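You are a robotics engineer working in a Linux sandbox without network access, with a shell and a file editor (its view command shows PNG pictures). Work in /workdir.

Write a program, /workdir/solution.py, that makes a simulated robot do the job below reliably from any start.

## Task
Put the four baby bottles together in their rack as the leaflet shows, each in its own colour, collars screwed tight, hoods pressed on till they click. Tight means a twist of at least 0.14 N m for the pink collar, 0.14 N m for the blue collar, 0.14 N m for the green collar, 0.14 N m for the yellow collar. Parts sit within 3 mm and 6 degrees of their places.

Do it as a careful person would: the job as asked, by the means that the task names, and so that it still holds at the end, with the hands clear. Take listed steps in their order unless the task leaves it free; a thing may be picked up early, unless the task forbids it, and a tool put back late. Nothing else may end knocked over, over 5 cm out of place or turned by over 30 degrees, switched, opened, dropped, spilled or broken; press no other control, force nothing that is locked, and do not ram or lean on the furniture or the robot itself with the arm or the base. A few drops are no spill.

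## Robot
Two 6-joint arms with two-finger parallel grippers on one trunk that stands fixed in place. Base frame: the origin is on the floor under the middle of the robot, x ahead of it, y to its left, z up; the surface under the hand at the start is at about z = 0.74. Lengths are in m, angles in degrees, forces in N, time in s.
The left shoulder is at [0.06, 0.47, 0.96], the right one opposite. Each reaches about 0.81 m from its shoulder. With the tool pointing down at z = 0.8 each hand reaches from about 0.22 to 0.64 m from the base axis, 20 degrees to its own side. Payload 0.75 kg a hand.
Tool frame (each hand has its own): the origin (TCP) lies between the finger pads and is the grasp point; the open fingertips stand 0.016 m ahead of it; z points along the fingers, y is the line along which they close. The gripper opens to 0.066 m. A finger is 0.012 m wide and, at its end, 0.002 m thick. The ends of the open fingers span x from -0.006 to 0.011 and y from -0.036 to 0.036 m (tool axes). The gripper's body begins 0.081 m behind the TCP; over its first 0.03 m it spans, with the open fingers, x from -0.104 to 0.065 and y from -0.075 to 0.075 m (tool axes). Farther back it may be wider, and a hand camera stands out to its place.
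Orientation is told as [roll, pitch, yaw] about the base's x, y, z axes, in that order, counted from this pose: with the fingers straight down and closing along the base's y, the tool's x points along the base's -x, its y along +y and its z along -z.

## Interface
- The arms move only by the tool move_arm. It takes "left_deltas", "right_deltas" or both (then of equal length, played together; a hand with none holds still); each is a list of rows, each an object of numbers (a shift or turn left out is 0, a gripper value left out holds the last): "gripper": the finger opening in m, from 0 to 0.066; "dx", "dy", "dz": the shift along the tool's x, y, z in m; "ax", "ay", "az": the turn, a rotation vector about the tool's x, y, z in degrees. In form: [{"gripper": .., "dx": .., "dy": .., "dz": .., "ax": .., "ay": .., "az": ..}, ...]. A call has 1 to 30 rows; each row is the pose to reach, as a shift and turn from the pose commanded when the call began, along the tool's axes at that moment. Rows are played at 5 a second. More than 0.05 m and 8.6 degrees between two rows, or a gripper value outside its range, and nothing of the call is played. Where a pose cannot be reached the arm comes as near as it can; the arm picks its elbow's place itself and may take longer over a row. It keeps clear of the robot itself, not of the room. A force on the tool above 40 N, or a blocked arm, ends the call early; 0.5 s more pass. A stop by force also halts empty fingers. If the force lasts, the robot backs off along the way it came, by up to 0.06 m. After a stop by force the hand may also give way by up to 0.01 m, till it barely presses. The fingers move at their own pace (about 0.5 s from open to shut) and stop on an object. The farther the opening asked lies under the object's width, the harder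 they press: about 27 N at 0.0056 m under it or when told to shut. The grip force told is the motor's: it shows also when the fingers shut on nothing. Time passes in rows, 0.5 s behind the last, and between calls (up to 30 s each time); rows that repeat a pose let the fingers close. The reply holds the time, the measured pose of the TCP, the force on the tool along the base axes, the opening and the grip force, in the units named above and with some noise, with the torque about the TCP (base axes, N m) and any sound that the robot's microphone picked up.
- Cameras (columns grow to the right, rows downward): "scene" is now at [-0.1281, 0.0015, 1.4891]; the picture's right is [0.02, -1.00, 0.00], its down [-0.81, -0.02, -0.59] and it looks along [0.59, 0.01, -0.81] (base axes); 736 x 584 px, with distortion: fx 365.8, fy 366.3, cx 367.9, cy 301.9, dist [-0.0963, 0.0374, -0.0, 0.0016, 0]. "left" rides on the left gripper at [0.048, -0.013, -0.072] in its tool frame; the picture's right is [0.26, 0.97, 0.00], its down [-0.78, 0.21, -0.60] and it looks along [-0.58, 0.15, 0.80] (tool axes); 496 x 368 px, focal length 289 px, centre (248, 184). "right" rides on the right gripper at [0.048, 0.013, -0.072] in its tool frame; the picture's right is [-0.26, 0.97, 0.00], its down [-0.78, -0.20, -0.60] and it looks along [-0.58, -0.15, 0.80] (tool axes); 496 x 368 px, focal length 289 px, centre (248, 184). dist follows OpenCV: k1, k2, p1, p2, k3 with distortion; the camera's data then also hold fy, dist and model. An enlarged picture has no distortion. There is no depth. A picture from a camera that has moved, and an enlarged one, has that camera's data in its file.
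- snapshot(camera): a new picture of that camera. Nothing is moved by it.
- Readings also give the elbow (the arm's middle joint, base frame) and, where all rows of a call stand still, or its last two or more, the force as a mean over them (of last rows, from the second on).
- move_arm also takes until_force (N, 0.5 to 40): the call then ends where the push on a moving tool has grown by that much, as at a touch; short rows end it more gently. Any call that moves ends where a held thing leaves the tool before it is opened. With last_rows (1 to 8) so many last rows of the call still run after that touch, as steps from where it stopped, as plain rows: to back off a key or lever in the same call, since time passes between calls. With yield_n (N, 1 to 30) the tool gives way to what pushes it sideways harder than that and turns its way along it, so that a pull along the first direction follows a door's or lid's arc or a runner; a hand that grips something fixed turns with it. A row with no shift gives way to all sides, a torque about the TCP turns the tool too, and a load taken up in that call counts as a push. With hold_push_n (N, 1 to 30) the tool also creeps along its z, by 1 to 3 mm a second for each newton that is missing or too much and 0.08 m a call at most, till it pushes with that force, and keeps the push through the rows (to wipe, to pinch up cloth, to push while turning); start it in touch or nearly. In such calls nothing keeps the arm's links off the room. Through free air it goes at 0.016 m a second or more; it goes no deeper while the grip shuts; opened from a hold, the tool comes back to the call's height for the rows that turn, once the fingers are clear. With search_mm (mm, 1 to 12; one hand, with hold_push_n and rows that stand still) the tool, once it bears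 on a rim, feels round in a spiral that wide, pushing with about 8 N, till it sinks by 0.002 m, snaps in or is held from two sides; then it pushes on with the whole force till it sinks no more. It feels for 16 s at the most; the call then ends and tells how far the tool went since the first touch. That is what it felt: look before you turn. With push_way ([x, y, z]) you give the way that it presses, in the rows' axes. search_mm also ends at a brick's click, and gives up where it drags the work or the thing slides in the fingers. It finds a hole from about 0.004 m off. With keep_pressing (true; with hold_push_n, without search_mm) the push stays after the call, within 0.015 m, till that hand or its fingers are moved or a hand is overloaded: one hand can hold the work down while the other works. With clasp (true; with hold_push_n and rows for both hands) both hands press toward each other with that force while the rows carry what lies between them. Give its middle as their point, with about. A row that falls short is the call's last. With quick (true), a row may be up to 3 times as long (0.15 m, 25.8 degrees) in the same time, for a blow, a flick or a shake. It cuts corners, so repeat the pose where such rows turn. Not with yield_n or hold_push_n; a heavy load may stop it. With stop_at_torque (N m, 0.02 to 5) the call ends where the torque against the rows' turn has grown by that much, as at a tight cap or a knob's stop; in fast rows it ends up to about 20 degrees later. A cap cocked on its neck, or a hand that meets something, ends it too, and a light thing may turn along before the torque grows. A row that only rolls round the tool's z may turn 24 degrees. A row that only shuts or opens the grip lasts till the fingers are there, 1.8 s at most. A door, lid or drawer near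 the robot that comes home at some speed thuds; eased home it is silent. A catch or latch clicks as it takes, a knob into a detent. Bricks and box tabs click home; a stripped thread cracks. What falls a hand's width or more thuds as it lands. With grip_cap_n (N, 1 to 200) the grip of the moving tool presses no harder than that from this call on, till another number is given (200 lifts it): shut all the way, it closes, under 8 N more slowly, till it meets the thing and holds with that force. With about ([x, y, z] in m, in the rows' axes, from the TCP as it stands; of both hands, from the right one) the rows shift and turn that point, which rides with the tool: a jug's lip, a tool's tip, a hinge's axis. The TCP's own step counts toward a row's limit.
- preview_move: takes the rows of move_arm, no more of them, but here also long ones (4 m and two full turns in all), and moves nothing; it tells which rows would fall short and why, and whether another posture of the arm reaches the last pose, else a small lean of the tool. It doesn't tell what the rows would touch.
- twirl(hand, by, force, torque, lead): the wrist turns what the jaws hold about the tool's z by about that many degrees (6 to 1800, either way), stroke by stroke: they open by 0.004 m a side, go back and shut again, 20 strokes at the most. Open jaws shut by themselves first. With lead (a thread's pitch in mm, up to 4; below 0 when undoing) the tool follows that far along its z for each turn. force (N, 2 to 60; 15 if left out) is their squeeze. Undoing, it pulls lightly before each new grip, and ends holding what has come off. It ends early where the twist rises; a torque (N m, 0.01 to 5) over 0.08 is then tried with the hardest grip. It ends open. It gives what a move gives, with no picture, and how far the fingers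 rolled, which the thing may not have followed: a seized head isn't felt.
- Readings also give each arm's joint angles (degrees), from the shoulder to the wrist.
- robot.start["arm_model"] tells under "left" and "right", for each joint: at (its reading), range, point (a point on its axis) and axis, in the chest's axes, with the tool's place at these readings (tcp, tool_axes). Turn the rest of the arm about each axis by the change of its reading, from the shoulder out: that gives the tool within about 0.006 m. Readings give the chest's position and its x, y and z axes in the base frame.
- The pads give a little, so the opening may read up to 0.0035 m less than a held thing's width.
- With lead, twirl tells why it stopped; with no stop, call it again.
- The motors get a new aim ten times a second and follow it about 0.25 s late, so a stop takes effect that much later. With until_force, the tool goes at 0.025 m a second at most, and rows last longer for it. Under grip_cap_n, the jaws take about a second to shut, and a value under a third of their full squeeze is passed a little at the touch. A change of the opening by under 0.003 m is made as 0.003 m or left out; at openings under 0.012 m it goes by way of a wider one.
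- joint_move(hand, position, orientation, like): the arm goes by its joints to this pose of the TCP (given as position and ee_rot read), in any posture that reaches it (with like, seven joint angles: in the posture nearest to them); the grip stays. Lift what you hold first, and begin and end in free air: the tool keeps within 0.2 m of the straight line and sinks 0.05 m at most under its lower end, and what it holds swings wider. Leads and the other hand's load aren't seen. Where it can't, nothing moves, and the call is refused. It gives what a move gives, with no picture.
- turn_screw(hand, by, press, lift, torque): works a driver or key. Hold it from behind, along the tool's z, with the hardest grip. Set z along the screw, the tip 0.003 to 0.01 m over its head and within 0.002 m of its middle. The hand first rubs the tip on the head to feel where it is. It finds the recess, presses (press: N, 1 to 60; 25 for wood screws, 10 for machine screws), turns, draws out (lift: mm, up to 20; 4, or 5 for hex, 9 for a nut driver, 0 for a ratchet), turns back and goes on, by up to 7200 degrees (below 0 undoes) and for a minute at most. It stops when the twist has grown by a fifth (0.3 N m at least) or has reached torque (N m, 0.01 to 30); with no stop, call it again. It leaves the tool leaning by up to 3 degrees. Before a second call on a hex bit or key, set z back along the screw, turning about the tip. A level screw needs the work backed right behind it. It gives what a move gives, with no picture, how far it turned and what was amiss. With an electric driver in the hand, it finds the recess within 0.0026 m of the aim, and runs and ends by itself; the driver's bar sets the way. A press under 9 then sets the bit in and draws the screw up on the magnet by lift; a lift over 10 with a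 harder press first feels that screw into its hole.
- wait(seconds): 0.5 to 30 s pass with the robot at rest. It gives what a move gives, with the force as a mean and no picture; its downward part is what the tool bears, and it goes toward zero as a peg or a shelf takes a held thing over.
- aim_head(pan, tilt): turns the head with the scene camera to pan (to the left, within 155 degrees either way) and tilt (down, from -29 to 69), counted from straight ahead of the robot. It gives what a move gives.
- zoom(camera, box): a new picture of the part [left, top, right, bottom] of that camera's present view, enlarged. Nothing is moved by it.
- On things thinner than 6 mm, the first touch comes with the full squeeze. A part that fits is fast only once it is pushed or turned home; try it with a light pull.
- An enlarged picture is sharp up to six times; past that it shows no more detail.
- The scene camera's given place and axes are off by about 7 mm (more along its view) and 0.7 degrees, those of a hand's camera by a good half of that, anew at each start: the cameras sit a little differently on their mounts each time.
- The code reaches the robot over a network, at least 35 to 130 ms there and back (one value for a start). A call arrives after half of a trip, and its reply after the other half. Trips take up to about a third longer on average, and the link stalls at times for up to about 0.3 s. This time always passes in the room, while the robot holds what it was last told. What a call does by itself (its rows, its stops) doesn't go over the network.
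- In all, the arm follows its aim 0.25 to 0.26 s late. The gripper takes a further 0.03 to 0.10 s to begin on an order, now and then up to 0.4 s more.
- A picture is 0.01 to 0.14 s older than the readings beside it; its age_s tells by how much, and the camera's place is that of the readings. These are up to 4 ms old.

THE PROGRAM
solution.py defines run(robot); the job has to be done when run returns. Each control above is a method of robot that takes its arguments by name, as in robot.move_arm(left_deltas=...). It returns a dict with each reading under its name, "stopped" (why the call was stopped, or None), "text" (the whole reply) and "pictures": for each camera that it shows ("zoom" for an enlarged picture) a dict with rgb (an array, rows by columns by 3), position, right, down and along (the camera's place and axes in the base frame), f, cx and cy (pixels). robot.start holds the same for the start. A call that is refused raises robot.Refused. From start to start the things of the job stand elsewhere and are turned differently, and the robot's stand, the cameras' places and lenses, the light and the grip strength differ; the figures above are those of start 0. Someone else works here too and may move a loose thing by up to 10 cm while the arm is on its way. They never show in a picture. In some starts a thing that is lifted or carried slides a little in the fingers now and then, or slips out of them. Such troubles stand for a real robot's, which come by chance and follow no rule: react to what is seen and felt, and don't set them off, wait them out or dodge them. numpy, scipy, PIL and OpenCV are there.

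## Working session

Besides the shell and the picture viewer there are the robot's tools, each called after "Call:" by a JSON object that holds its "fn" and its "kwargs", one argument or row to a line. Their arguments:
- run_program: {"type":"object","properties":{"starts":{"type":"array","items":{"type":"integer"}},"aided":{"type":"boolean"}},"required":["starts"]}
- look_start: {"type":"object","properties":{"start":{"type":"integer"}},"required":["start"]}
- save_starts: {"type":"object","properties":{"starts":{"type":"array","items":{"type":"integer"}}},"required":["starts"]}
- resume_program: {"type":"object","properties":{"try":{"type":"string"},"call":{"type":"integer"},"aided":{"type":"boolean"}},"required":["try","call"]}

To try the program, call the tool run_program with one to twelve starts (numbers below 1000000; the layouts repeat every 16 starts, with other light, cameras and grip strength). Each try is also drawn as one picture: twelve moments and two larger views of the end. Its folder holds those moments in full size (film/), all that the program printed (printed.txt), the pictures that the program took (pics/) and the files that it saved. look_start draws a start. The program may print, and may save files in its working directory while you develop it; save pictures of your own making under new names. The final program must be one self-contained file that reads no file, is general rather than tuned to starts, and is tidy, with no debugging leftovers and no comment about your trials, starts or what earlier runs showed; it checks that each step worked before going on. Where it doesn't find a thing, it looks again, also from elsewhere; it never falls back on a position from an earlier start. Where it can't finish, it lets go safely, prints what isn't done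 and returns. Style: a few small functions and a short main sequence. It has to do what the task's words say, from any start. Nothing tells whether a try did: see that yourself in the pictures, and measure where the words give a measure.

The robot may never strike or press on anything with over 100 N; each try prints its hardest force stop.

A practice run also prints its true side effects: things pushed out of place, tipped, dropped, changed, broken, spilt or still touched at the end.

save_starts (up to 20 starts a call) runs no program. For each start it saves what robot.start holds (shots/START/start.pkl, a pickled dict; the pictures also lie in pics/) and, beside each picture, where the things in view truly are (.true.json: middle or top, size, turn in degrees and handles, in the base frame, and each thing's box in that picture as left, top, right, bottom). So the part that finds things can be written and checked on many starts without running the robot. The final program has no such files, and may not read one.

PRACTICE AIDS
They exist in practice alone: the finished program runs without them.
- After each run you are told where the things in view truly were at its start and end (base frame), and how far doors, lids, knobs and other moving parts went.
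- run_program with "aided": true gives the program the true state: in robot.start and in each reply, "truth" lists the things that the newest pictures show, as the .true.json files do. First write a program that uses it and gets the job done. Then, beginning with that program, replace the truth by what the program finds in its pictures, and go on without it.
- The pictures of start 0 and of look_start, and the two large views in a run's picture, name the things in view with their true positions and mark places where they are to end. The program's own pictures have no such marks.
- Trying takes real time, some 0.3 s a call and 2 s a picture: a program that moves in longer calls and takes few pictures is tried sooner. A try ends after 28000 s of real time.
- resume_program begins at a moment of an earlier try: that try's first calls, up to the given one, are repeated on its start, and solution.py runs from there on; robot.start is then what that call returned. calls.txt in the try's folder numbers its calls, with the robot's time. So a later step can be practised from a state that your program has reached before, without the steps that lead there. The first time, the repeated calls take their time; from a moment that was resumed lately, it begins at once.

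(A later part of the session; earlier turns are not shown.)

```bash
cd /workdir && cat src/d_arm.py src/e_survey.py src/f_plan.py
```

```text
# ---------------------------------------------------------------- the arms

class Trouble(Exception):
    """A step did not work."""


JOINTS = [0, 1, 3, 4, 5, 6]
OPEN = 0.066
WRIST = np.array([0, 0, -0.2])
REACH = 0.598
FINGER = np.array([[19, 15, -24], [9.2, 2, 16], [9.2, 0, 16], [-4.2, 0, 16], [-13.5, 3, -24]]) / 1000  # its outline at the tip


class Arm:
    """One arm. Poses are those of the real tool: the readings put right by the arm's calibration."""
    SPREAD = np.r_[2, 2, 2, 3, 3, 2, [3] * 3, [0.3] * 3, [4] * 3, 0.4, 0.4]  # of the errors: joints, camera, shoulder
    STIFFNESS = np.array([4, 4, 4, 2, 2, 2])

    def __init__(self, rig, side):
        self.rig, self.side = rig, side
        start = rig.robot.start
        model, chest = start['arm_model'][side], np.array(start['chest position'])
        self.axes, self.pivots = unit(np.array(model['axis'])[JOINTS]), np.array(model['point'])[JOINTS] + chest
        self.zero, self.limits = np.array(model['at'])[JOINTS], np.array(model['range'])[JOINTS] + [4, -4]
        self.tool = Pose(model['tcp'] + chest, Rotation.from_matrix(np.array(model['tool_axes']).T).as_matrix())
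        self.mount = self.tool.inv() @ told_pose(start['pictures'][side])
        self.shoulder = self.pivots[1]
        self.errors = np.zeros(17)
        self.q, self.aim, self.strain, self.push = self.zero.copy(), self.zero.copy(), np.zeros(6), 0
        self.held, self.held_width, self.mishaps, self.parked = None, 0., 0, False

    def chain(self, q):
        """The tool's pose at these joint angles, and its Jacobian (mm and degrees per degree)."""
        R, t, axes, pivots = np.eye(3), np.zeros(3), [], []
        for axis, pivot, Q in zip(self.axes, self.pivots, turn(self.axes * (q - self.zero)[:, None])):
            axes.append(R @ axis)
            pivots.append(R @ pivot + t)
            R, t = R @ Q, t + R @ (pivot - Q @ pivot)
        pose = Pose(t, R) @ self.tool
        return pose, np.c_[np.radians(np.cross(axes, pose.p - pivots)) * 1000, axes].T

    def real(self, q, errors=None):
        """As chain, with the errors of the joints and of the shoulder's place."""
        errors = self.errors if errors is None else errors
        pose, J = self.chain(q + errors[:6])
        return pose.turned(turn([*errors[15:], 0]), self.shoulder).shifted(errors[12:15] / 1000), J

    def eye(self, errors=None):
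        """The hand camera's pose on the tool."""
        errors = self.errors if errors is None else errors
        return Pose(self.mount.p + errors[6:9] / 1000, turn(errors[9:12]) @ self.mount.R)

    def solve(self, goal, q, model=None):
        """Joint angles near q for the goal, and by how many mm or degrees they miss it."""
        for _ in range(25):
            pose, J = (model or self.real)(q)
            miss = np.r_[(goal.p - pose.p) * 1000, turn_of(goal.R @ pose.R.T)]
            if abs(miss).max() < 0.01:
                break
            step = np.linalg.solve(J.T @ J + 1e-4 * np.eye(6), J.T @ miss)
            q = q + step * min(1, 15 / abs(step).max())
        return q, abs(miss).max()

    def posture(self, goal):
        """Joint angles for the goal with the elbow up and the wrist bent; None if there are none."""
        q = np.array([self.zero[0], 25, 70, 0, 70, 0.])
        q[0] += self.axes[0, 2] * wrap(heading(goal.out(WRIST) - self.shoulder) - heading(self.chain(q)[0].p - self.shoulder))
        pose, J = self.chain(q)
        q[5] = heading(swing(goal.axis, pose.axis) @ goal.R[:, 0] @ pose.R) * (J[3:, 5] @ pose.axis)
        q, miss = self.solve(goal, q)
        q[5] = wrap(q[5])
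        fits = miss < 1 and q[4] > 10 and abs(q[3]) < 125 and (q == np.clip(q, *self.limits.T)).all()
        return q if fits else None

    def stretch(self, pose):
        return norm(pose.out(WRIST) - self.shoulder)

    def within_reach(self, pose):
        """The pose, drawn toward the shoulder as far as it takes to reach it."""
        way = pose.out(WRIST) - self.shoulder
        spare = np.sqrt(max(REACH ** 2 - way[2] ** 2, 0)) - norm(way[:2])
        return pose.shifted(unit(way * [1, 1, 0]) * min(spare, 0))

    def angles(self, told, q):
        """Joint angles that fit a told pose of the tool better than the rounded readings q do."""
        pose, J = self.chain(q)
        miss, w = np.r_[(told.p - pose.p) * 1000, turn_of(told.R @ pose.R.T)], np.array([1, 1, 1, 2, 2, 2])
        return q + np.linalg.solve((J.T * w ** 2) @ J + np.eye(6), J.T @ (miss * w ** 2))

    def read(self, reply):
        R = Rotation.from_euler('xyz', reply[self.side + '_ee_rot'], degrees=True).as_matrix() @ DOWNWARD
        self.q = self.angles(Pose(reply[self.side + '_position'], R), np.array(reply[self.side + '_joint angles'])[JOINTS])
        self.width, self.force = reply[self.side + '_grip_width'], np.array(reply[self.side + '_force'])
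        self.twist = R[:, 2] @ reply[self.side + '_torque']

    @property
    def pose(self):
        return self.real(self.q)[0]

    @property
    def load(self):
        """The held part where it is now."""
        return self.held.at(self.pose @ self.held.pose)

    def facing(self, point, tilt=0., yaw=0., roll=0.):
        """A pose at the point, the fingers leaning away from the shoulder by tilt."""
        R = turn(UP * (heading(point - self.shoulder) + yaw)) @ turn([0, -tilt, 0]) @ turn(UP * roll) @ DOWNWARD
        return Pose(point, R)

    def play(self, q):
        """How far each joint's aim has to lie off it to move it backward and forward against friction and weight."""
        lever = -self.chain(q)[1][2, 1]
        return (np.array([-0.16, -1.15 - 0.165 * lever, -0.9, -0.15, -0.18, -0.18]),
                np.array([0.19, 0.35 - 0.062 * lever, 0.05, 0.15, 0.2, 0.18]))

    def line(self, goals, step):
        """Joint angles along straight lines through the goals."""
        path = [self.q]
        for goal in goals:
            first = path[-1]
            start = self.real(first)[0]
            last = self.posture(goal) if norm(turn_of(goal.R @ start.R.T)) > 20 else None
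            last, miss = self.solve(goal, first if last is None else last)
            if miss > 3:
                raise Trouble('a pose is out of reach')
            count = int(max(norm(goal.p - start.p) / step, abs(last - first).max() / 7, norm(turn_of(goal.R @ start.R.T)) / 7)) + 1
            for share in np.arange(1, count + 1) / count:
                q = first + share * (last - first)
                path.append(self.solve(self.within_reach(Pose(start.p + share * (goal.p - start.p), self.real(q)[0].R)), q)[0])

    def follow(self, path, push=0., grip=None, **options):
        """Plays a path of joint angles. Each aim leads its joint by the joint's play and by what it takes
        to push downward with this force, which is eased in."""
        aims, reached, way = [], path[0] + self.strain, np.zeros(6)
        loaded = self.push or push
        while len(aims) < len(path) - 1 or self.push < push:
            q, self.push = path[min(len(aims) + 1, len(path) - 1)], min(self.push + 3, push)
            self.strain = -self.push * np.degrees(self.chain(q)[1][2]) / 1000 / self.STIFFNESS
            moves = abs(q + self.strain - reached) > [0.03, 0.03, 0.04, 0.1, 0.1, 0.3]
            way, reached = np.where(moves, np.sign(q + self.strain - reached), way), np.where(moves, q + self.strain, reached)
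            back, forth = self.play(q)
            lead = (back + forth) / 2 + way * (forth - back) / 2
            aims.append(reached + lead)
        reply = self.play_aims(aims, grip, **options)
        if reply['stopped'] or push > 20 and self.force[2] < 4:  # the robot has dropped its aim
            self.aim, self.strain, self.push = self.q.copy(), np.zeros(6), 0
        elif not loaded:
            slack = self.aim - self.q
            self.aim += np.where(way, 0.5 * (lead - slack), np.clip(slack, back - 0.1, forth + 0.1) - slack)
        if self.held and self.width < 0.5 * self.held_width:
            part, self.held = self.held, None
            raise Trouble(f'the {part} slipped out')
        return reply

    def play_aims(self, aims, grip, **options):
        dense = [self.aim]
        for aim in aims:
            a, b = self.chain(dense[-1])[0], self.chain(aim)[0]
            count = int(max(norm(b.p - a.p) / 0.047, norm(turn_of(b.R @ a.R.T)) / 8.2)) + 1
            dense += list(np.linspace(dense[-1], aim, count + 1)[1:])
        for first in range(1, len(dense), 30):
            rows, origin = [], self.chain(self.aim)[0].inv()
            for aim in dense[first:first + 30]:
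                step = origin @ self.chain(aim)[0]
                rows.append(dict(zip(('dx', 'dy', 'dz', 'ax', 'ay', 'az'), map(float, np.r_[step.p, turn_of(step.R)]))))
            if grip is not None:
                rows = [dict(row, gripper=float(grip)) for row in rows]
            reply = self.rig.call('move_arm', **{self.side + '_deltas': rows}, **options)
            self.aim = aim.copy()
            if reply['stopped']:
                break
        return reply

    def move(self, *goals, step=0.035, **options):
        return self.follow(self.line(goals, step), **options)

    def glide(self, *goals, **options):
        """A move that should touch nothing."""
        if self.move(*goals, **options)['stopped']:
            raise Trouble(f'the {self.side} arm was stopped on its way')

    def settle(self, goal, within=0.001, tries=5, point=np.zeros(3)):
        """Corrects until a point on the tool is this near to where the goal has it."""
        for _ in range(tries):
            if norm(self.pose.out(point) - goal.out(point)) < within:
                break
            self.glide(goal)

    def grip(self, width, **options):
        return self.rig.call('move_arm', **{self.side + '_deltas': [{'gripper': float(width)}]}, **options)

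    def look(self):
        """A picture by the hand camera, with the fingers masked."""
        picture = self.rig.robot.snapshot(camera=self.side)['pictures'][self.side]
        self.q = self.angles(told_pose(picture) @ self.mount.inv(), self.q)
        self.view = view = View(picture, self.pose @ self.eye(), self)
        view.q = self.q
        for side in (-1, 1):
            corners = view.pixel(self.pose.out((FINGER + [0, self.width / 2, 0]) * [1, side, 1]))
            corners[[0, -1]] += 8 * (corners[[0, -1]] - corners[[1, -2]])
            cv2.fillPoly(view.clear, [corners.astype(np.int32)], 0)
        return view


class Rig:
    def __init__(self, robot):
        self.robot = robot
        self.left, self.right = self.arms = Arm(self, 'left'), Arm(self, 'right')
        self.head = robot.start['pictures']['scene']
        self.errors, self.clicked = np.zeros(6), False
        self.hear(robot.start)

    def hear(self, reply):
        self.last = reply
        self.clicked |= any(line.startswith('heard') and ('snap' in line or 'click' in line) for line in reply['text'].split('\n'))
        for arm in self.arms:
            arm.read(reply)
        return reply

    def call(self, control, **arguments):
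        return self.hear(getattr(self.robot, control)(**arguments))

    def other(self, arm):
        return self.right if arm is self.left else self.left

    def eye(self, errors=None):
        errors = self.errors if errors is None else errors
        return told_pose(self.head) @ Pose(errors[:3] / 1000, turn(errors[3:]))

    def look(self, point, size):
        """An enlarged picture by the head's camera, of this size in m around the point."""
        lens, q = self.head, self.eye().into(point)
        flat, whole = q[:2] / q[2], np.array(lens['rgb'].shape[1::-1])
        flat *= 1 + np.polyval([*lens.get('dist', [0, 0])[1::-1], 0], flat @ flat)
        half = whole / 2 * np.clip(size / q[2] * lens['f'] / whole[1], 1 / 6, 1)
        centre = np.clip(flat * lens['f'] + [lens['cx'], lens['cy']], half, whole - half)
        box = [int(round(v)) for v in (*(centre - half), *(centre + half))]
        return View(self.robot.zoom(camera='scene', box=box)['pictures']['zoom'], self.eye())


# ---------------------------------------------------------------- finding the parts

FLOOR = TABLE + 0.003
RING_FOOT = TABLE + 0.0095
ALL_PARTS = [(kind, c) for kind in ('ring', 'bottle', 'collar', 'hood') for c in COLOURS] + [('vent', 'vent'), ('teat', 'teat')] * 4


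def table_edge(view, behind):
    """The x at which the table top ends toward the robot, going from a point on it."""
    xs, ys = np.arange(behind[0], 0.15, -0.002), behind[1] + np.linspace(-0.06, 0.06, 13)
    strip = sample(view.smooth, view.pixel(np.array([[(x, y, TABLE) for y in ys] for x in xs])))
    change = np.median(np.linalg.norm(tint(strip[6:]) - tint(strip[:-6]), axis=2), axis=1)
    return xs[6 + np.argmax(change > 0.4 * change.max())]


def patches(view, colour, known, span):
    """For each patch of the colour within a span of x that no known part covers, a grid of pixels over it."""
    mask = (view.like(colour) > 0.55).astype(np.uint8)
    for part in known:
        if alike(part.colour, colour):
            points, normals = part.shape.contour(part.pose.into(view.pose.p), 0.006)
            cv2.fillConvexPoly(mask, cv2.convexHull(view.pixel(part.pose.out(points + 0.003 * normals)).astype(np.int32)), 0)
    mask = cv2.morphologyEx(mask, cv2.MORPH_OPEN, np.ones((3, 3)))
    for left, top, width, height, area in cv2.connectedComponentsWithStats(mask)[2][1:]:
        middle = view.on_level(np.array([[left + width / 2, top + height / 2]]), FLOOR + 0.03)[0]
        mm = view.scale(middle) / 1000
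        if 200 < area / mm ** 2 < 20000 and span[0] - 0.02 < middle[0] < span[1] + 0.05:
            yield np.mgrid[left:left + width:2.5 * mm, top:top + height:2.5 * mm].reshape(2, -1).T


def stances(kind, usual):
    """How a part of this kind may rest: the lean of its axis and the z of its middle."""
    rests = [(lean, FLOOR + height) for lean, height in SHAPES[kind].rests()]
    if kind == 'ring':
        return [(0, RING_FOOT + SHAPES[kind].height / 2)]
    if kind == 'vent':
        return [(0, rests[0][1] + 0.011)] + rests[:2 if usual else None]
    return rests[:1 if usual else None]


def guesses(view, kind, colour, pixels, usual, known):
    """The parts of this kind that might make a patch, each with its match and its weight of evidence."""
    for lean, z in stances(kind, usual):
        places, found = view.on_level(pixels, z), []
        for yaw in range(0, 360 if 0 < lean < 179 else 1, 15):
            part = Part(kind, colour, Pose(places.mean(0), turn(UP * yaw) @ turn([0, lean, 0])))
            part = part.shifted(places.mean(0) - part.middle)
            scores = match(view, part, places - part.middle)
            found.append((scores.max(), part.shifted(places[scores.argmax()] - part.middle)))
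        score, part = max(found, key=lambda f: f[0])
        if score > 0.3:
            shift, score = seek(view, [part], 0.002, known)
            part = part.shifted(shift)
            outline = view.pixel(part.outline(view.pose.p, known)[0]).astype(np.float32)
            if len(outline):
                yield part, score, (score - (0.6 if lean else 0.5)) * cv2.arcLength(cv2.convexHull(outline), True) / view.scale(part.middle), view


def same_thing(a, b, eye):
    """Whether two finds take the same place, or stem from the same patch of colour."""
    apart, both = norm(a.middle - b.middle), a.shape.radius + b.shape.radius
    aside = norm(np.cross(unit(a.bulk - eye), b.bulk - eye))
    return apart < 0.45 * both or alike(a.colour, b.colour) and (apart < 0.65 * both or aside < 0.42 * both)


def find_parts(views, wanted, known, span):
    """Finds the wanted parts: first the clear ones as they usually stand or lie, then the rest, and last those
    so far back that they may be drawings on the leaflet."""
    wanted, found = list(wanted), []
    for usual, least, back in ((True, 0.8, 0.06), (True, 0.68, 0.06), (False, 0.55, 0.06), (True, 0.7, 0), (False, 0.42, 0.06)):
        options = []
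        for view, colour in itertools.product(views, sorted({c for _, c in wanted})):
            kinds = sorted({k for k, c in wanted if c == colour})
            for pixels, kind in itertools.product(patches(view, colour, known + found, span), kinds):
                options += guesses(view, kind, colour, pixels, usual, known + found)
        for part, score, _, view in sorted(options, key=lambda option: -option[2]):
            fresh = not any(same_thing(part, other, view.pose.p) for other in known + found)
            if fresh and score > least and (part.kind, part.colour) in wanted and span[0] < part.middle[0] < span[1] - back:
                wanted.remove((part.kind, part.colour))
                found.append(part)
    return found


def find_holders(view, span):
    """The empty vent holders, each told by its dark bore in a white rim."""
    grey = view.smooth.mean(2)
    mm = view.scale(view.on_level(view.size[None] / 2, FLOOR)[0]) / 1000
    rim = cv2.morphologyEx(grey, cv2.MORPH_CLOSE, cv2.getStructuringElement(cv2.MORPH_ELLIPSE, (int(6 * mm) * 2 + 1,) * 2))
    _, _, boxes, middles = cv2.connectedComponentsWithStats((grey < 0.55 * rim).astype(np.uint8))
    found = []
    for (_, _, width, height, area), middle in zip(boxes[1:], middles[1:]):
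        top = view.on_level(middle[None], FLOOR + SHAPES['holder'].height)[0]
        ring = sample(view.smooth, view.pixel(top + 0.006 * turn(np.outer(range(0, 360, 45), UP))[:, 0])[None])[0]
        white = np.linalg.norm(tint(ring), axis=1).max() < 0.2 and ring.mean(1).min() > 0.7 * rim[int(middle[1]), int(middle[0])]
        if white and 15 < area / mm ** 2 < 80 and max(width, height) < 13 * mm and span[0] < top[0] < span[1]:
            found.append(Part('holder', None, Pose(top - UP * SHAPES['holder'].height)))
    return found


# ---------------------------------------------------------------- choosing grasps and ways

PAD = np.array([0.0025, 0, 0.010])
TIP_CORNERS = FINGER[2:4]
SPINS = [Pose([0, 0, 0], turn(UP * angle)) for angle in range(0, 360, 15)]
PLAY = 0.007  # of each open finger beside what it is to grip
Grip = namedtuple('Grip', 'width height force')
FROM_ABOVE = dict(bottle=Grip(0.0376, 0.084, 12), vent=Grip(0.0144, 0.0475, 9), teat=Grip(0.0296, 0.005, 6),
                  collar=Grip(0.0528, 0.003, 16), hood=Grip(0.05, 0.022, 9))  # height: of the fingertips
FROM_ANY_SIDE = dict(bottle=[(Grip(0.051, 0.04, 12), 70, 120)], teat=[(Grip(0.0366, 0.001, 7), 70, 130)],
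                     vent=[(Grip(0.0076, 0.018, 12), 70, 130), (Grip(0.037, 0.044, 9), 30, 130)],
                     collar=[(Grip(0.0528, 0.006, 16), 80, 180)], hood=[(Grip(0.052, 0.01, 9), 70, 180)])  # of the pads
MOST_TILT = 50  # a part that is held more aslant than this has to be passed to the other hand
Plan = namedtuple('Plan', 'cost arm part grip grasp')


def tool_on(height, tilt, tips=True):
    """The tool's pose in a part's axes: leaning off the axis by tilt, the fingertips or the pads at a height."""
    R = turn([0, -tilt, 0]) @ DOWNWARD
    return Pose(UP * (height - tips * ((TIP_CORNERS - PAD) @ R[2]).min()) - R @ PAD, R)


def all_round(frame, tool):
    return [frame @ spin @ tool for spin in SPINS]


def opening_for(width):
    return min(width + 2 * PLAY, OPEN)


def gripper_points(arm, width, play=0.):
    """Points on the fingers (the tips first), the body and the camera, in the tool's axes. The fingers take up the
    room from this width outward by their play."""
    fingers = [(PAD[0] + i * (0.007 + 0.24 * s), side * (width / 2 + j * (play + 0.002 + 0.33 * s)), 0.016 - s)
               for s in (0, 0.008, 0.016, 0.025, 0.035, 0.05, 0.065, 0.08) for i in (-1, 0, 1) for j in (0, 1) for side in (-1, 1)]
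    body = list(itertools.product(np.linspace(-0.104, 0.065, 9), np.linspace(-0.075, 0.075, 8), [-0.081]))
    wrist = list(itertools.product((-0.06, 0, 0.06), (-0.06, 0, 0.06), (-0.13, -0.2)))
    camera = arm.mount.out(np.array(list(itertools.product((-0.02, 0, 0.02), (-0.02, 0, 0.02), (0, -0.03)))))
    return np.vstack([fingers, body, wrist, camera])


def columns_of(things):
    return np.vstack([[[9, 9, 0, TABLE]]] + [thing.columns() for thing in things])


def clearance(points, columns):
    aside = np.linalg.norm(points[:, None, :2] - columns[:, :2], axis=2) - columns[:, 2]
    return np.maximum(aside, points[:, 2:] - columns[:, 3]).min()


def pose_costs(arm, poses, width, things, wall=np.inf, lift=0.05):
    """How poor each pose is: stretched, twisted, or near to things, the table or whatever stands behind a wall."""
    R, p = np.array([pose.R for pose in poses]), np.array([pose.p for pose in poses])
    way = p + R @ WRIST - arm.shoulder
    stretch = np.maximum(np.linalg.norm(way, axis=1), np.linalg.norm(way + UP * lift, axis=1))
    twist = np.degrees(np.arccos(np.clip((R[:, :2, 1] * unit(way[:, 1::-1] * [-1, 1])).sum(1), -1, 1)))
    costs = np.where(stretch < REACH, np.maximum(stretch - 0.57, 0) * 200 + twist * 0.03, np.inf)
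    columns = columns_of(t for t in things if norm((t.middle - p.mean(0))[:2]) < 0.26)
    local = gripper_points(arm, width, PLAY)
    for i in np.flatnonzero(costs < np.inf):
        points = poses[i].out(local)
        room = min(clearance(points, columns), points[48:, 2].min() - FLOOR - 0.008,
                   (wall + 0.2 * (points[:, 2] - TABLE) - points[:, 0]).min(), 4 * (points[:, 2].min() - FLOOR) + 0.008)
        costs[i] += max(0.014 - room, 0) * 800 + 40 * (room < 0.001)
    return costs


def cheapest(arm, poses, costs):
    """The cheapest of the poses that the arm can take, with its cost."""
    for i in np.argsort(costs)[:30]:
        if costs[i] < np.inf and arm.posture(poses[i]) is not None:
            return costs[i], poses[i]
    return np.inf, None


def carried_points(arm):
    points = gripper_points(arm, arm.width)
    if arm.held:
        r, z = arm.held.shape.skin.T
        points = np.vstack([points] + [arm.held.pose.out(spin.out(np.c_[r, 0 * r, z])) for spin in SPINS[::3]])
    return points


def travel(arm, goal, things, opening=None):
    """Goes up, across above all things, and down to the goal."""
    top, points = columns_of(things)[:, 3].max(), carried_points(arm)
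    stops = [arm.within_reach(pose.shifted(UP * max(top + 0.025 - pose.out(points)[:, 2].min(), 0))) for pose in (arm.pose, goal)]
    short = norm(goal.p - arm.pose.p) < 0.045 and norm(turn_of(goal.R @ arm.pose.R.T)) < 20
    arm.parked = False
    arm.glide(*([] if short else stops), arm.within_reach(goal), grip=opening)


def viewpoint(arm, pose, part):
    """The pose, drawn back till the part lies well inside the hand camera's picture."""
    for _ in range(25):
        _, down, along = (pose @ arm.eye()).into(part.bulk)
        if down - part.shape.radius > -0.42 * along or pose.p[0] < 0.27:
            break
        pose = pose.shifted(unit(pose.R[:, 0] * [1, 1, 0]) * 0.01)
    return arm.within_reach(pose)


def park(arm, things):
    if not arm.parked:
        travel(arm, arm.facing(np.array([0.3, np.sign(arm.shoulder[1]) * 0.55, 1.04])), things)
    arm.parked = True
```

```bash
cd /workdir && cat src/g_bench.py src/i_work.py src/z_main.py
```

```text
# ---------------------------------------------------------------- what stands where

class Bench:
    """The loose parts, the vent holders, and for each colour the stack that has grown on its ring."""

    def __init__(self, rig):
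        self.rig, self.loose, self.holders, self.stacks = rig, [], [], {}
        self.edge, self.askew, self.done, self.surveyed = 0.2, [], set(), 0  # surveyed: the stacks' height by then
        self.missed, self.decoys = [], []  # finds that a closer look did not bear out, once and twice
        self.failed, self.vacant = [], []  # grasps that did not work; spots that parts were taken from

    def carrier(self):
        return next((arm for arm in self.rig.arms if arm.held), None)

    def find(self, kind, colours):
        """The loose parts of this kind that fit one of these stacks; those that sit askew on a stack come first."""
        return [part for part in self.askew or self.loose if part.kind == kind and part.colour in (kind, *colours)]

    def replace(self, part, found):
        self.loose, self.askew = ([found if other is part else other for other in parts if found or other is not part]
                                  for parts in (self.loose, self.askew))

    def things(self, *but):
        return [t for t in self.loose + self.holders + sum(self.stacks.values(), []) if not any(t is b for b in but)]

    @property
    def span(self):
        return self.edge, self.edge + 0.42

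    @property
    def rack(self):
        """The pose of the rack's middle, at the rings' foot."""
        feet = np.array([stack[0].pose.p for stack in self.stacks.values()])
        spokes = (feet - feet.mean(0)) @ [1, 1j, 0]
        return Pose(feet.mean(0), turn(UP * np.angle(-(spokes ** 4).sum(), deg=True) / 4))

    def place_rack(self, pose):
        rack = self.rack
        for colour, stack in self.stacks.items():
            foot = pose.out(np.sign(rack.into(stack[0].pose.p)) * [0.045, 0.045, 0])
            self.stacks[colour] = [part.shifted(foot - stack[0].pose.p) for part in stack]

    def wall(self, part):
        """The x behind which the leaflet may stand."""
        return max(self.edge + 0.35, part.middle[0] + 0.035)

    def go(self, arm, goal, opening=None):
        park(self.rig.other(arm), self.things())
        travel(arm, goal, self.things(), opening)

    def overview(self):
        for arm in self.rig.arms:
            park(arm, self.things())
        return [self.rig.look(np.array([0.48, y, 0.77]), 0.48) for y in (0.03, 0.36, -0.35)]

    def find_rack(self):
        for _ in range(3):
            view = self.overview()[0]
            rings = find_parts([view], ALL_PARTS[:4], [], (0.25, 0.75))
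            if len(rings) == 4 and all(abs(norm(r.middle - np.mean([r.middle for r in rings], 0)) - 0.0636) < 0.008 for r in rings):
                self.stacks = {ring.colour: [ring] for ring in rings}
                return view
        raise Trouble('the rack is not to be seen')

    def follow_rack(self, view):
        """Finds the stacks again if they no longer stand where they stood."""
        parts = sum(self.stacks.values(), [])
        if len(parts) == 4:
            self.find_rack()
        elif seek(view, parts, 0.004)[1] < 0.5:
            shift = seek(view, parts, 0.11)[0]
            for colour, stack in self.stacks.items():
                stack = [part.shifted(shift) for part in stack]
                shift_more = seek(view, stack, 0.02)[0]
                self.stacks[colour] = [part.shifted(shift_more) for part in stack]
            self.askew = []
        self.place_rack(self.rack)

    def refine_rack(self, view, others=()):
        """Puts the rack's place right from a picture: by little, unless it has clearly moved.
        Gives how many of its parts show."""
        self.place_rack(self.rack.shifted(UP * (RING_FOOT - self.rack.p[2])))
        rack, marks = self.rack, [part for stack in self.stacks.values() for part in stack[:-1][:1] + stack[-1:]]
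        found, J, r = sightings(view, marks, 0.014, [*self.things(*marks), *others]), [], []
        for i, place, weight in found:
            turns = np.c_[np.cross(UP, marks[i].middle - rack.p), np.cross(marks[i].middle - view.pose.p, np.eye(3))]
            J.append(weight @ view.pose.R.T @ np.c_[np.eye(3), np.radians(turns) * 1000])
            r.append(weight @ (view.pose.into(marks[i].middle) - place) * 1000)
        wobble = [0.25 if view.arm else 0.02] * 3  # of the camera
        for spread in ([8, 8, 0.6, 4], [1.3, 1.3, 0.6, 0.8]):
            step = robust_step(np.vstack([np.diag(1 / np.array(spread + wobble)), *J]), np.concatenate([np.zeros(7), *r]))
            if norm(step[:4]) > (7 if view.arm else 0):
                break
        self.place_rack(rack.turned(turn(UP * step[3]), rack.p).shifted(step[:3] / 1000))
        note('refine', None, None, ''.join(marks[i].kind[0] for i, _, _ in found), step)
        return len(found)

    def survey(self):
        views, wanted = self.overview(), list(ALL_PARTS)
        self.follow_rack(views[0])
        self.refine_rack(views[0])
        known = sum(self.stacks.values(), self.askew)
        for part in known + [arm.held for arm in self.rig.arms if arm.held]:
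            wanted.remove((part.kind, part.colour))
        self.loose = find_parts(views, wanted, known + self.decoys, self.span) + self.askew
        self.holders = [holder for view in views[::2] for holder in find_holders(view, self.span)]
        self.surveyed = min(map(len, self.stacks.values()))
        note('survey', views, self.things(), len(self.loose), 'of', len(wanted), len(self.holders))
        return views


def sightings(view, marks, radius, hiders=()):
    """Where the marks' middles lie in the camera's axes: (index, place, weight matrix) for each clear one."""
    shown = [mark for mark in marks if view.shows(view.pixel(mark.middle), 0)]
    shift = seek(view, shown, radius, hiders)[0] if shown else np.zeros(3)
    marks, found = [mark.shifted(shift) for mark in marks], []
    for index, mark in enumerate(marks):
        if view.shows(view.pixel(mark.middle), 5):
            others = [*hiders, *(m for m in marks if m is not mark)]
            shift, score = seek(view, [mark], 0.002 + radius / 4, others)
            part, share, noise = fit([view], mark.shifted(shift), [10, 10, 10, 0.01, 0.01], others)
            if score > 0.45 and share > 0.55:
                noise = 4 * noise + dict(bottle=1.5, hood=0.8).get(part.kind, 0.3) ** 2 * np.eye(3)
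                found.append((index, view.pose.into(part.middle), np.linalg.cholesky(np.linalg.inv(noise)).T @ view.pose.R))
    return found


def fingertips(arm, views):
    """The upper corners of the open fingers: where they are on the tool, and where its camera shows them."""
    lens, grey, found = views[0].seen_from(arm.eye()), np.sort([view.rgb.max(2) for view in views], 0)[-2].astype(np.uint8), []
    for side in (-1, 1):
        corner = TIP_CORNERS[0] + [0, side * OPEN / 2, 0]
        pixel, *along_edges = lens.pixel(corner + np.array([[0, 0, 0], [-0.01, 0, 0], [0.002, side * 0.004, -0.01]]))
        left, top = (pixel - 35).astype(int)
        dark = cv2.threshold(grey[top:top + 70, left:left + 70], 0, 1, cv2.THRESH_BINARY_INV + cv2.THRESH_OTSU)[1]
        _, labels, boxes, _ = cv2.connectedComponentsWithStats(dark)
        points = np.argwhere(labels == 1 + boxes[1:, 4].argmax())[:, ::-1] + [left, top]
        found.append((corner, points[np.argsort(points @ unit(pixel - along_edges).sum(0))[-2:]].mean(0)))
    return lens, *map(np.array, zip(*found))


def adjust(rig, marks, seen, tips):
    """Finds the errors of the arms and the head, and the marks' places, that explain all sightings."""
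    guess = np.r_[rig.left.errors, rig.right.errors, rig.errors, np.ravel([mark.middle * 1000 for mark in marks])]
    spread = np.r_[Arm.SPREAD, Arm.SPREAD, 5, 5, 12, 0.5, 0.5, 0.5]
    levels = 1000 * np.array([stances(mark.kind, True)[0][1] for mark in marks])
    leeway = np.array([0.5 if mark.kind == 'ring' else 2 for mark in marks])

    def misses(x):
        errors, middles = {rig.left: x[:17], rig.right: x[17:34]}, x[40:].reshape(-1, 3)
        out = [x[:40] / spread, (middles[:, 2] - levels) / leeway, (x[40:] - guess[40:]) / 30]
        for view, found in seen:
            arm = view.arm
            eye = arm.real(view.q, errors[arm])[0] @ arm.eye(errors[arm]) if arm else rig.eye(x[34:40])
            out += [weight @ (eye.into(middles[i] / 1000) - place) * 1000 for i, place, weight in found]
        for arm, (lens, corners, pixels) in tips.items():
            out += list((lens.seen_from(arm.eye(errors[arm])).pixel(corners) - pixels) / 0.7)
        return np.concatenate(out)

    x = guess
    for _ in range(3):
        r = misses(x)
        x = x + robust_step(np.array([misses(x + 0.01 * e) - r for e in np.eye(len(x))]).T / 0.01, r)
    rig.left.errors, rig.right.errors, rig.errors = x[:17], x[17:34], x[34:40]
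    note('adjust', None, None, [len(f) for _, f in seen], np.percentile(abs(misses(x)[40 + 4 * len(marks):]), [50, 90, 100]), x[34:40], misses(x)[-8:] * 0.7)
    return [mark.shifted(middle / 1000 - mark.middle) for mark, middle in zip(marks, x[40:].reshape(-1, 3))]


def calibrate(bench):
    """Looks at the parts from many poses, to learn how far the arms' and cameras' readings are off."""
    rig, views = bench.rig, bench.survey()
    rings = [stack[0] for stack in bench.stacks.values()]
    marks = rings + [part for part in bench.loose if part.kind != 'vent' and part.pose.lean < 1]
    seen = [(view, sightings(view, marks, 0.003)) for view in views]
    rack, tips = bench.rack.p, {}
    for arm in rig.arms:
        own = np.mean([mark.middle for mark in marks if (mark.middle[1] - rack[1]) * arm.shoulder[1] > 0], 0)
        for count, (point, reach, z, tilt, roll) in enumerate((
                (rack, 0.52, 0.95, 0, 0), (rack, 0.58, 0.9, 15, 0), (rack, 0.54, 0.91, 0, 80), (rack, 0.54, 0.91, 0, -80),
                (own, 0.5, 0.94, 0, -90), (own, 0.42, 0.94, 0, 0), (own, 0.5, 0.94, 0, 90), (own, 0.44, 0.93, 25, 0))):
            way = (point - arm.shoulder) * [1, 1, 0]
            point = arm.shoulder * [1, 1, 0] + unit(way) * min(norm(way), reach) + UP * z
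            bench.go(arm, arm.facing(np.minimum(point, [bench.edge + 0.26, 9, 9]), tilt, roll=roll), OPEN)
            view = arm.look()
            seen.append((view, sightings(view, marks, 0.06 if count < 2 else 0.03)))
            note('cal', view, marks, len(seen[-1][1]))
            if count == 7:
                tips[arm] = fingertips(arm, [view for view, _ in seen[-8:]])
            if count in (0, 1, 3, 7):
                marks = adjust(rig, marks, seen, tips)
        if sum(len(found) > 0 for view, found in seen if view.arm is arm) < 5:
            raise Trouble(f'the {arm.side} hand\'s camera makes out too few parts')


def look_round(bench):
    """Finds the rack, the table's edge and the parts, before and after the calibration."""
    rig = bench.rig
    rig.call('aim_head', pan=0, tilt=48)
    rig.head = rig.robot.snapshot(camera='scene')['pictures']['scene']
    for step in (calibrate, Bench.survey):
        view = bench.find_rack()
        middles = np.array([stack[0].middle for stack in bench.stacks.values()])
        bench.edge = table_edge(view, (middles[:, 0].min() - 0.055, middles[:, 1].mean()))
        step(bench)
    bench.edge = max(bench.edge, min(part.middle[0] for part in bench.loose) - 0.1)


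# ---------------------------------------------------------------- drawing the rack within reach

WALL = Grip(0.007, 0.006, 20)


def rack_goal(bench):
    """A place near the table's edge, as near to the robot's middle as the trays leave room for."""
    rack, ys = bench.rack.p, np.array([part.middle[1] for part in bench.loose])
    right, left = ys[ys < rack[1]].max(initial=-1) + 0.15, ys[ys > rack[1]].min(initial=1) - 0.15
    return Pose([bench.edge + 0.085, np.clip(0, right, left) if right < left else (right + left) / 2, rack[2]])


def pinch_plan(bench, goal):
    """The arm, a ring's colour, and a pinch on that ring's wall by which the rack can be drawn to the goal."""
    shift, options = goal @ bench.rack.inv(), []
    for arm, (colour, (ring,)), tilt in itertools.product(bench.rig.arms, bench.stacks.items(), range(0, 56, 5)):
        pinches = [Pose(ring.pose.p, bench.rack.R) @ spin @ tool_on(WALL.height, tilt).shifted([0, side * 0.029, 0])
                   for side in (-1, 1) for spin in SPINS[1::2]]  # at these angles the wall lies flat between the pads
        costs = pose_costs(arm, pinches, WALL.width, bench.things(ring))
        costs += pose_costs(arm, [shift @ grasp for grasp in pinches], WALL.width, bench.loose)
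        options += [(cost + 0.15 * abs(tilt - 10), arm, colour, grasp) for cost, grasp in zip(costs, pinches) if cost < np.inf]
    for _, arm, colour, grasp in sorted(options, key=lambda option: option[0])[:100]:
        first, last = arm.posture(grasp), arm.posture(shift @ grasp)
        if first is not None and last is not None and abs(last - first).max() < 120:
            return arm, colour, bench.rack.inv() @ grasp
    raise Trouble('the rack is out of reach')


def draw_rack(bench):
    """Slides the empty rack to where both hands reach all of its rings."""
    for leeway in (0.012, 0.014, 0.018, 0.025):
        goal = rack_goal(bench)
        note('rack', None, None, bench.rack.p, heading(bench.rack.R[:, 0]), goal.p, bench.edge)
        if norm(goal.p - bench.rack.p) + 0.001 * abs(heading(bench.rack.R[:, 0])) < leeway:
            return
        arm, colour, tool = pinch_plan(bench, goal)
        bench.go(arm, viewpoint(arm, (bench.rack @ tool).shifted(UP * 0.09), bench.stacks[colour][0]), OPEN)
        locate(bench, arm.look(), colour)
        rack, ring = bench.rack, bench.stacks[colour][0]
        arm.glide(arm.within_reach((rack @ tool).shifted(UP * 0.07)))
        if not take_hold(arm, ring, WALL, rack @ tool, UP * 0.022, bench.things(ring)):
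            raise Trouble('the fingers do not get hold of the rack')
        arm.held = None
        arm.move(*[Pose(rack.p + share * (goal.p - rack.p) * [1, 1, 0], turn(turn_of(rack.R) * (1 - share))) @ tool
                   for share in np.linspace(0.1, 1, 10)], step=0.008)
        note('drawn', None, None, arm.side, round(180 - tool.lean), (arm.pose.p - (goal @ tool).p) * 1000, arm.force, arm.held_width, arm.width)
        let_go(arm, 0.04)
        bench.survey()


# ---------------------------------------------------------------- screwing and pressing

LEDGE = 0.0135  # the step of a collar above its foot: the fingertips bear on it, and later the hood
THREAD = 0.0055  # how far a collar goes down till it seats
PITCH = 0.004
ROUND_COLLAR = 0.059  # an opening that clears a collar
TIGHT = 0.15  # N m
FRICTION = 0.05  # N m: the most that the wrist's own friction adds to a reading


def bearing(height, tilt):
    """The tool's pose in a part's axes in which its fingertips bear on a face at this height."""
    tool = tool_on(height, tilt)
    tip = tool.out(np.array([PAD[0] + min(tilt, 10) * 0.0004, 0, 0.016]))
    return tool.shifted(-tip * [1, 1, 0])


def stroke_plan(bench, colour):
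    """The arm, the tool's pose on the collar, and the angles of the longest stroke round the bottle."""
    stack, options = bench.stacks[colour], []
    for arm, tilt in itertools.product(bench.rig.arms, range(0, 31, 5)):
        tool, middle = bearing(LEDGE, tilt), heading(stack[-1].pose.p - arm.shoulder)
        for half in range(120, 19, -10):
            angles = middle + np.arange(half, -half - 1, -5)
            poses = [Pose(stack[-1].pose.p, turn(UP * angle)) @ tool for angle in angles[::2]]
            if max(map(arm.stretch, poses)) < 0.588:
                cost = pose_costs(arm, poses, 0.04, bench.things(*stack), lift=0).max()
                if cost < 20 and all(arm.posture(pose) is not None for pose in (poses[0], poses[-1])):
                    options.append((300 / half + 0.4 * tilt + 0.3 * cost, arm, tool, angles))
                    break
    if not options:
        raise Trouble(f'the {stack[-1]} is out of reach')
    return min(options, key=lambda option: option[0])[1:]


def grip_collar(arm, pose):
    """Closes the fingertips round the collar's upper part, slides them down onto its step, and grips hard."""
    height = 0.003
    arm.move(pose.shifted(UP * 0.009))
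    for _ in range(4):
        arm.settle(pose.shifted(UP * height), 0.001, 4)
        arm.grip(0, grip_cap_n=5)
        note('ledge', None, None, (arm.pose.p - pose.p) * 1000, arm.width, arm.force)
        if 0.04 < arm.width < 0.0488:
            arm.move(pose, pose, push=12)
            note('slid', None, None, (arm.pose.p - pose.p) * 1000, arm.width, arm.force)
            return arm.grip(0, grip_cap_n=200)
        height += 0.002 if arm.width > 0.04 else -0.002
        arm.grip(ROUND_COLLAR)
    raise Trouble('the fingers do not find the collar\'s step')


def stroke(arm, poses, push):
    """Turns the collar through the poses, pressing the bottle into its ring so that it does not turn along.
    Gives the number of poses passed and the twists read on the way."""
    twists, passed, level = [], 0, arm.pose.p[2]
    while arm.push and passed < len(poses) - 1 and max(twists, default=0) < TIGHT + 0.11 and arm.pose.p[2] < level + 0.004:
        run = poses[passed + 1:passed + 9]
        stopped = arm.move(*run, push=push, stop_at_torque=0.3)['stopped']
        note('turn', None, None, passed, push, (arm.pose.p - run[-1].p) * 1000, round(arm.twist, 2), arm.force, arm.width, arm.push)
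        twists += [-arm.twist] if arm.push else [0.3] if stopped and 'torque' in stopped else []
        passed += len(run)
    return passed, twists


def face(bench, arm, colour, pose):
    """Goes near the pose and looks at the stack's top part. Gives how far that lies from where it was thought to."""
    top = bench.stacks[colour][-1]
    bench.go(arm, viewpoint(arm, pose, top), OPEN)
    if locate(bench, arm.look(), colour) < 0.3:
        check_seat(bench, arm, colour, bench.stacks[colour].pop())
        raise Trouble(f'the {top} does not sit where it sat')
    return bench.stacks[colour][-1].pose.p - top.pose.p


def screw(bench, colour):
    """Screws a collar down, stroke by stroke, till it is tight."""
    arm, tool, angles = stroke_plan(bench, colour)
    hover = Pose(bench.stacks[colour][-1].pose.p + UP * 0.06, turn(UP * angles.mean())) @ tool
    arm.glide(arm.within_reach(hover.shifted(face(bench, arm, colour, hover))), grip=ROUND_COLLAR)
    *_, teat, collar = bench.stacks[colour]
    lowest = teat.pose.p[2] + SEATS['collar'] - THREAD
    note('strokes', None, collar, arm.side, round(180 - tool.lean), len(angles) * 5 - 5)
    turned, passed, idle, firm = 0, len(angles) // 2, [], []
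    while turned < 1400:
        heights = np.maximum(collar.pose.p[2] - np.arange(len(angles)) * PITCH / 72, lowest)
        poses = [Pose([*collar.pose.p[:2], z], turn(UP * angle)) @ tool for z, angle in zip(heights, angles)]
        arm.move(*[pose.shifted(UP * 0.011) for pose in poses[passed::-4]])
        grip_collar(arm, poses[0])
        running = heights[-1] > lowest
        passed, twists = stroke(arm, poses, 12 if running else 27 if turned < 700 else 31)
        (idle if running else firm).extend(twists)
        turned, above = turned + max(5 * passed, 40), (arm.pose @ tool.inv()).p[2] - lowest
        collar = bench.stacks[colour][-1] = collar.shifted(UP * (heights[passed] - heights[0]))
        let_go(arm, 0.009, ROUND_COLLAR)
        twist = max(np.mean(firm[-3:]), firm[-1] - 0.05) - np.clip(np.median(idle or FRICTION), 0.02, FRICTION) if firm else 0
        note('stroke', None, None, turned, round(above * 1000, 1), round(twist, 2))
        if twist > TIGHT and above < 0.0035:
            bench.done.add(str(collar))
            return
    raise Trouble(f'the {collar} does not get tight')


def press(bench, colour):
    """Presses a hood down with the fingertips till it clicks. One that stays high counts as loose again."""
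    rig, stack, options = bench.rig, bench.stacks[colour], []
    hood = stack[-1]
    for arm, tilt in itertools.product(rig.arms, range(0, 41, 5)):
        poses = all_round(hood.pose, bearing(hood.shape.height, tilt))
        cost, pose = cheapest(arm, poses, pose_costs(arm, poses, 0.01, bench.things(*stack)))
        options.append((cost + 0.4 * tilt - 2 * (not arm.parked), arm, pose))
    _, arm, pose = min(options, key=lambda option: option[0])
    if pose is None:
        raise Trouble(f'the {hood} is out of reach')
    pose = pose.shifted(face(bench, arm, colour, pose.shifted(UP * 0.03)))
    arm.glide(pose.shifted(UP * 0.01))
    arm.grip(0.016, grip_cap_n=200)
    arm.settle(pose.shifted(UP * 0.01), 0.0015, 3)
    arm.move(pose, step=0.005)
    for push in (6, 12, 18, 24, 29, 33):
        arm.move(pose, pose, push=push)
        note('press', None, None, arm.side, round(180 - pose.lean), push, (arm.pose.p - pose.p) * 1000, arm.force, rig.clicked, arm.push)
        if rig.clicked or not arm.push:
            break
    above = arm.pose.p[2] - pose.p[2]
    arm.move(pose, pose.shifted(UP * 0.03), step=0.01)
    if not rig.clicked:
        bench.askew += [bench.stacks[colour].pop().shifted(UP * above)] if above > 0.0035 else []
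        raise Trouble(f'the {hood} does not click')
    rig.clicked = False
    bench.done.add(str(hood))


# ---------------------------------------------------------------- the job

ORDER = ('ring', 'bottle', 'vent', 'teat', 'collar', 'hood')
FASTEN = dict(collar=screw, hood=press)


def unfastened(bench, colour):
    top = bench.stacks[colour][-1]
    return top.kind in FASTEN and str(top) not in bench.done


def search(bench, kind, colours):
    """Looks for a missing part: on the stacks, and with the hands' cameras all over the table."""
    bench.decoys = []
    for colour in colours:
        part = seated(bench, kind, colour)
        arm = min(bench.rig.arms, key=lambda arm: norm(arm.shoulder - part.middle))
        bench.go(arm, arm.within_reach(arm.facing(part.pose.p + UP * (part.shape.height + 0.04), 10)))
        if check_seat(bench, arm, colour, part) or bench.askew:
            return
    for arm, (x, y) in itertools.product(bench.rig.arms, ((0.2, 0.05), (0.1, 0.22), (0.2, 0.35), (0.1, 0.5))):
        bench.go(arm, arm.within_reach(arm.facing(np.array([bench.edge + x, np.sign(arm.shoulder[1]) * y, 1.0]), -10)), OPEN)
        bench.loose += find_parts([arm.look()], {(kind, kind if kind in TINTS else c) for c in colours}, bench.things(), bench.span)
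        note('search', arm.view, bench.things())
        if bench.find(kind, colours):
            return
    raise Trouble(f'no {kind} is to be seen')


def next_move(bench):
    """Does the next thing that the leaflet asks for. Gives False if there is nothing left."""
    arm, level = bench.carrier(), min(map(len, bench.stacks.values()))
    colours = [colour for colour in COLOURS if len(bench.stacks[colour]) == level]
    to_fasten = [colour for colour in COLOURS if unfastened(bench, colour)]
    if arm and (to_fasten or arm.held.kind not in ORDER[level:level + 1]):
        set_down(bench, arm)
    elif to_fasten:
        FASTEN[bench.stacks[to_fasten[0]][-1].kind](bench, to_fasten[0])
    elif level == len(ORDER):
        return False
    elif level != bench.surveyed:
        bench.survey()
    elif arm or bench.find(ORDER[level], colours):
        arm = arm or take(bench, bench.find(ORDER[level], colours), colours)
        put(bench, arm if held_from_above(arm) else hand_over(bench, arm, colours), colours)
    else:
        search(bench, ORDER[level], colours)
    return True


def recover(bench, patience=1):
    """Frees the hands and looks anew. A part stays in the hand through this many troubles."""
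    for arm in bench.rig.arms:
        if not arm.held and not arm.parked:
            let_go(arm, 0.02)
    arm = bench.carrier()
    if arm:
        arm.mishaps += 1
        if arm.mishaps > patience:
            set_down(bench, arm)
    bench.survey()


def persist(bench, work, troubles):
    """Repeats the work as long as it says there is more, through up to this many troubles."""
    in_a_row = 0
    while troubles and in_a_row < 8:
        try:
            if in_a_row and bench.stacks:
                recover(bench)
            if not work(bench):
                return True
            in_a_row = 0
        except (Trouble, bench.rig.robot.Refused) as trouble:
            print(f'Trouble: {trouble}.')
            troubles, in_a_row = troubles - 1, in_a_row + 1
    return False


def report(bench):
    for colour in COLOURS:
        stack = bench.stacks.get(colour, [None])
        lacks = [f'{stack[-1].kind} not fastened'] if len(stack) > 1 and unfastened(bench, colour) else []
        lacks += [f'no {kind}' for kind in ORDER[len(stack):]]
        print(f'{colour}: ' + ('not done: ' + ', '.join(lacks) if lacks else 'done'))


def run(robot):
    bench = Bench(Rig(robot))
    if persist(bench, look_round, 3):
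        persist(bench, draw_rack, 4)
        persist(bench, next_move, 36)
        persist(bench, lambda bench: recover(bench, 0), 3)
    report(bench)
```

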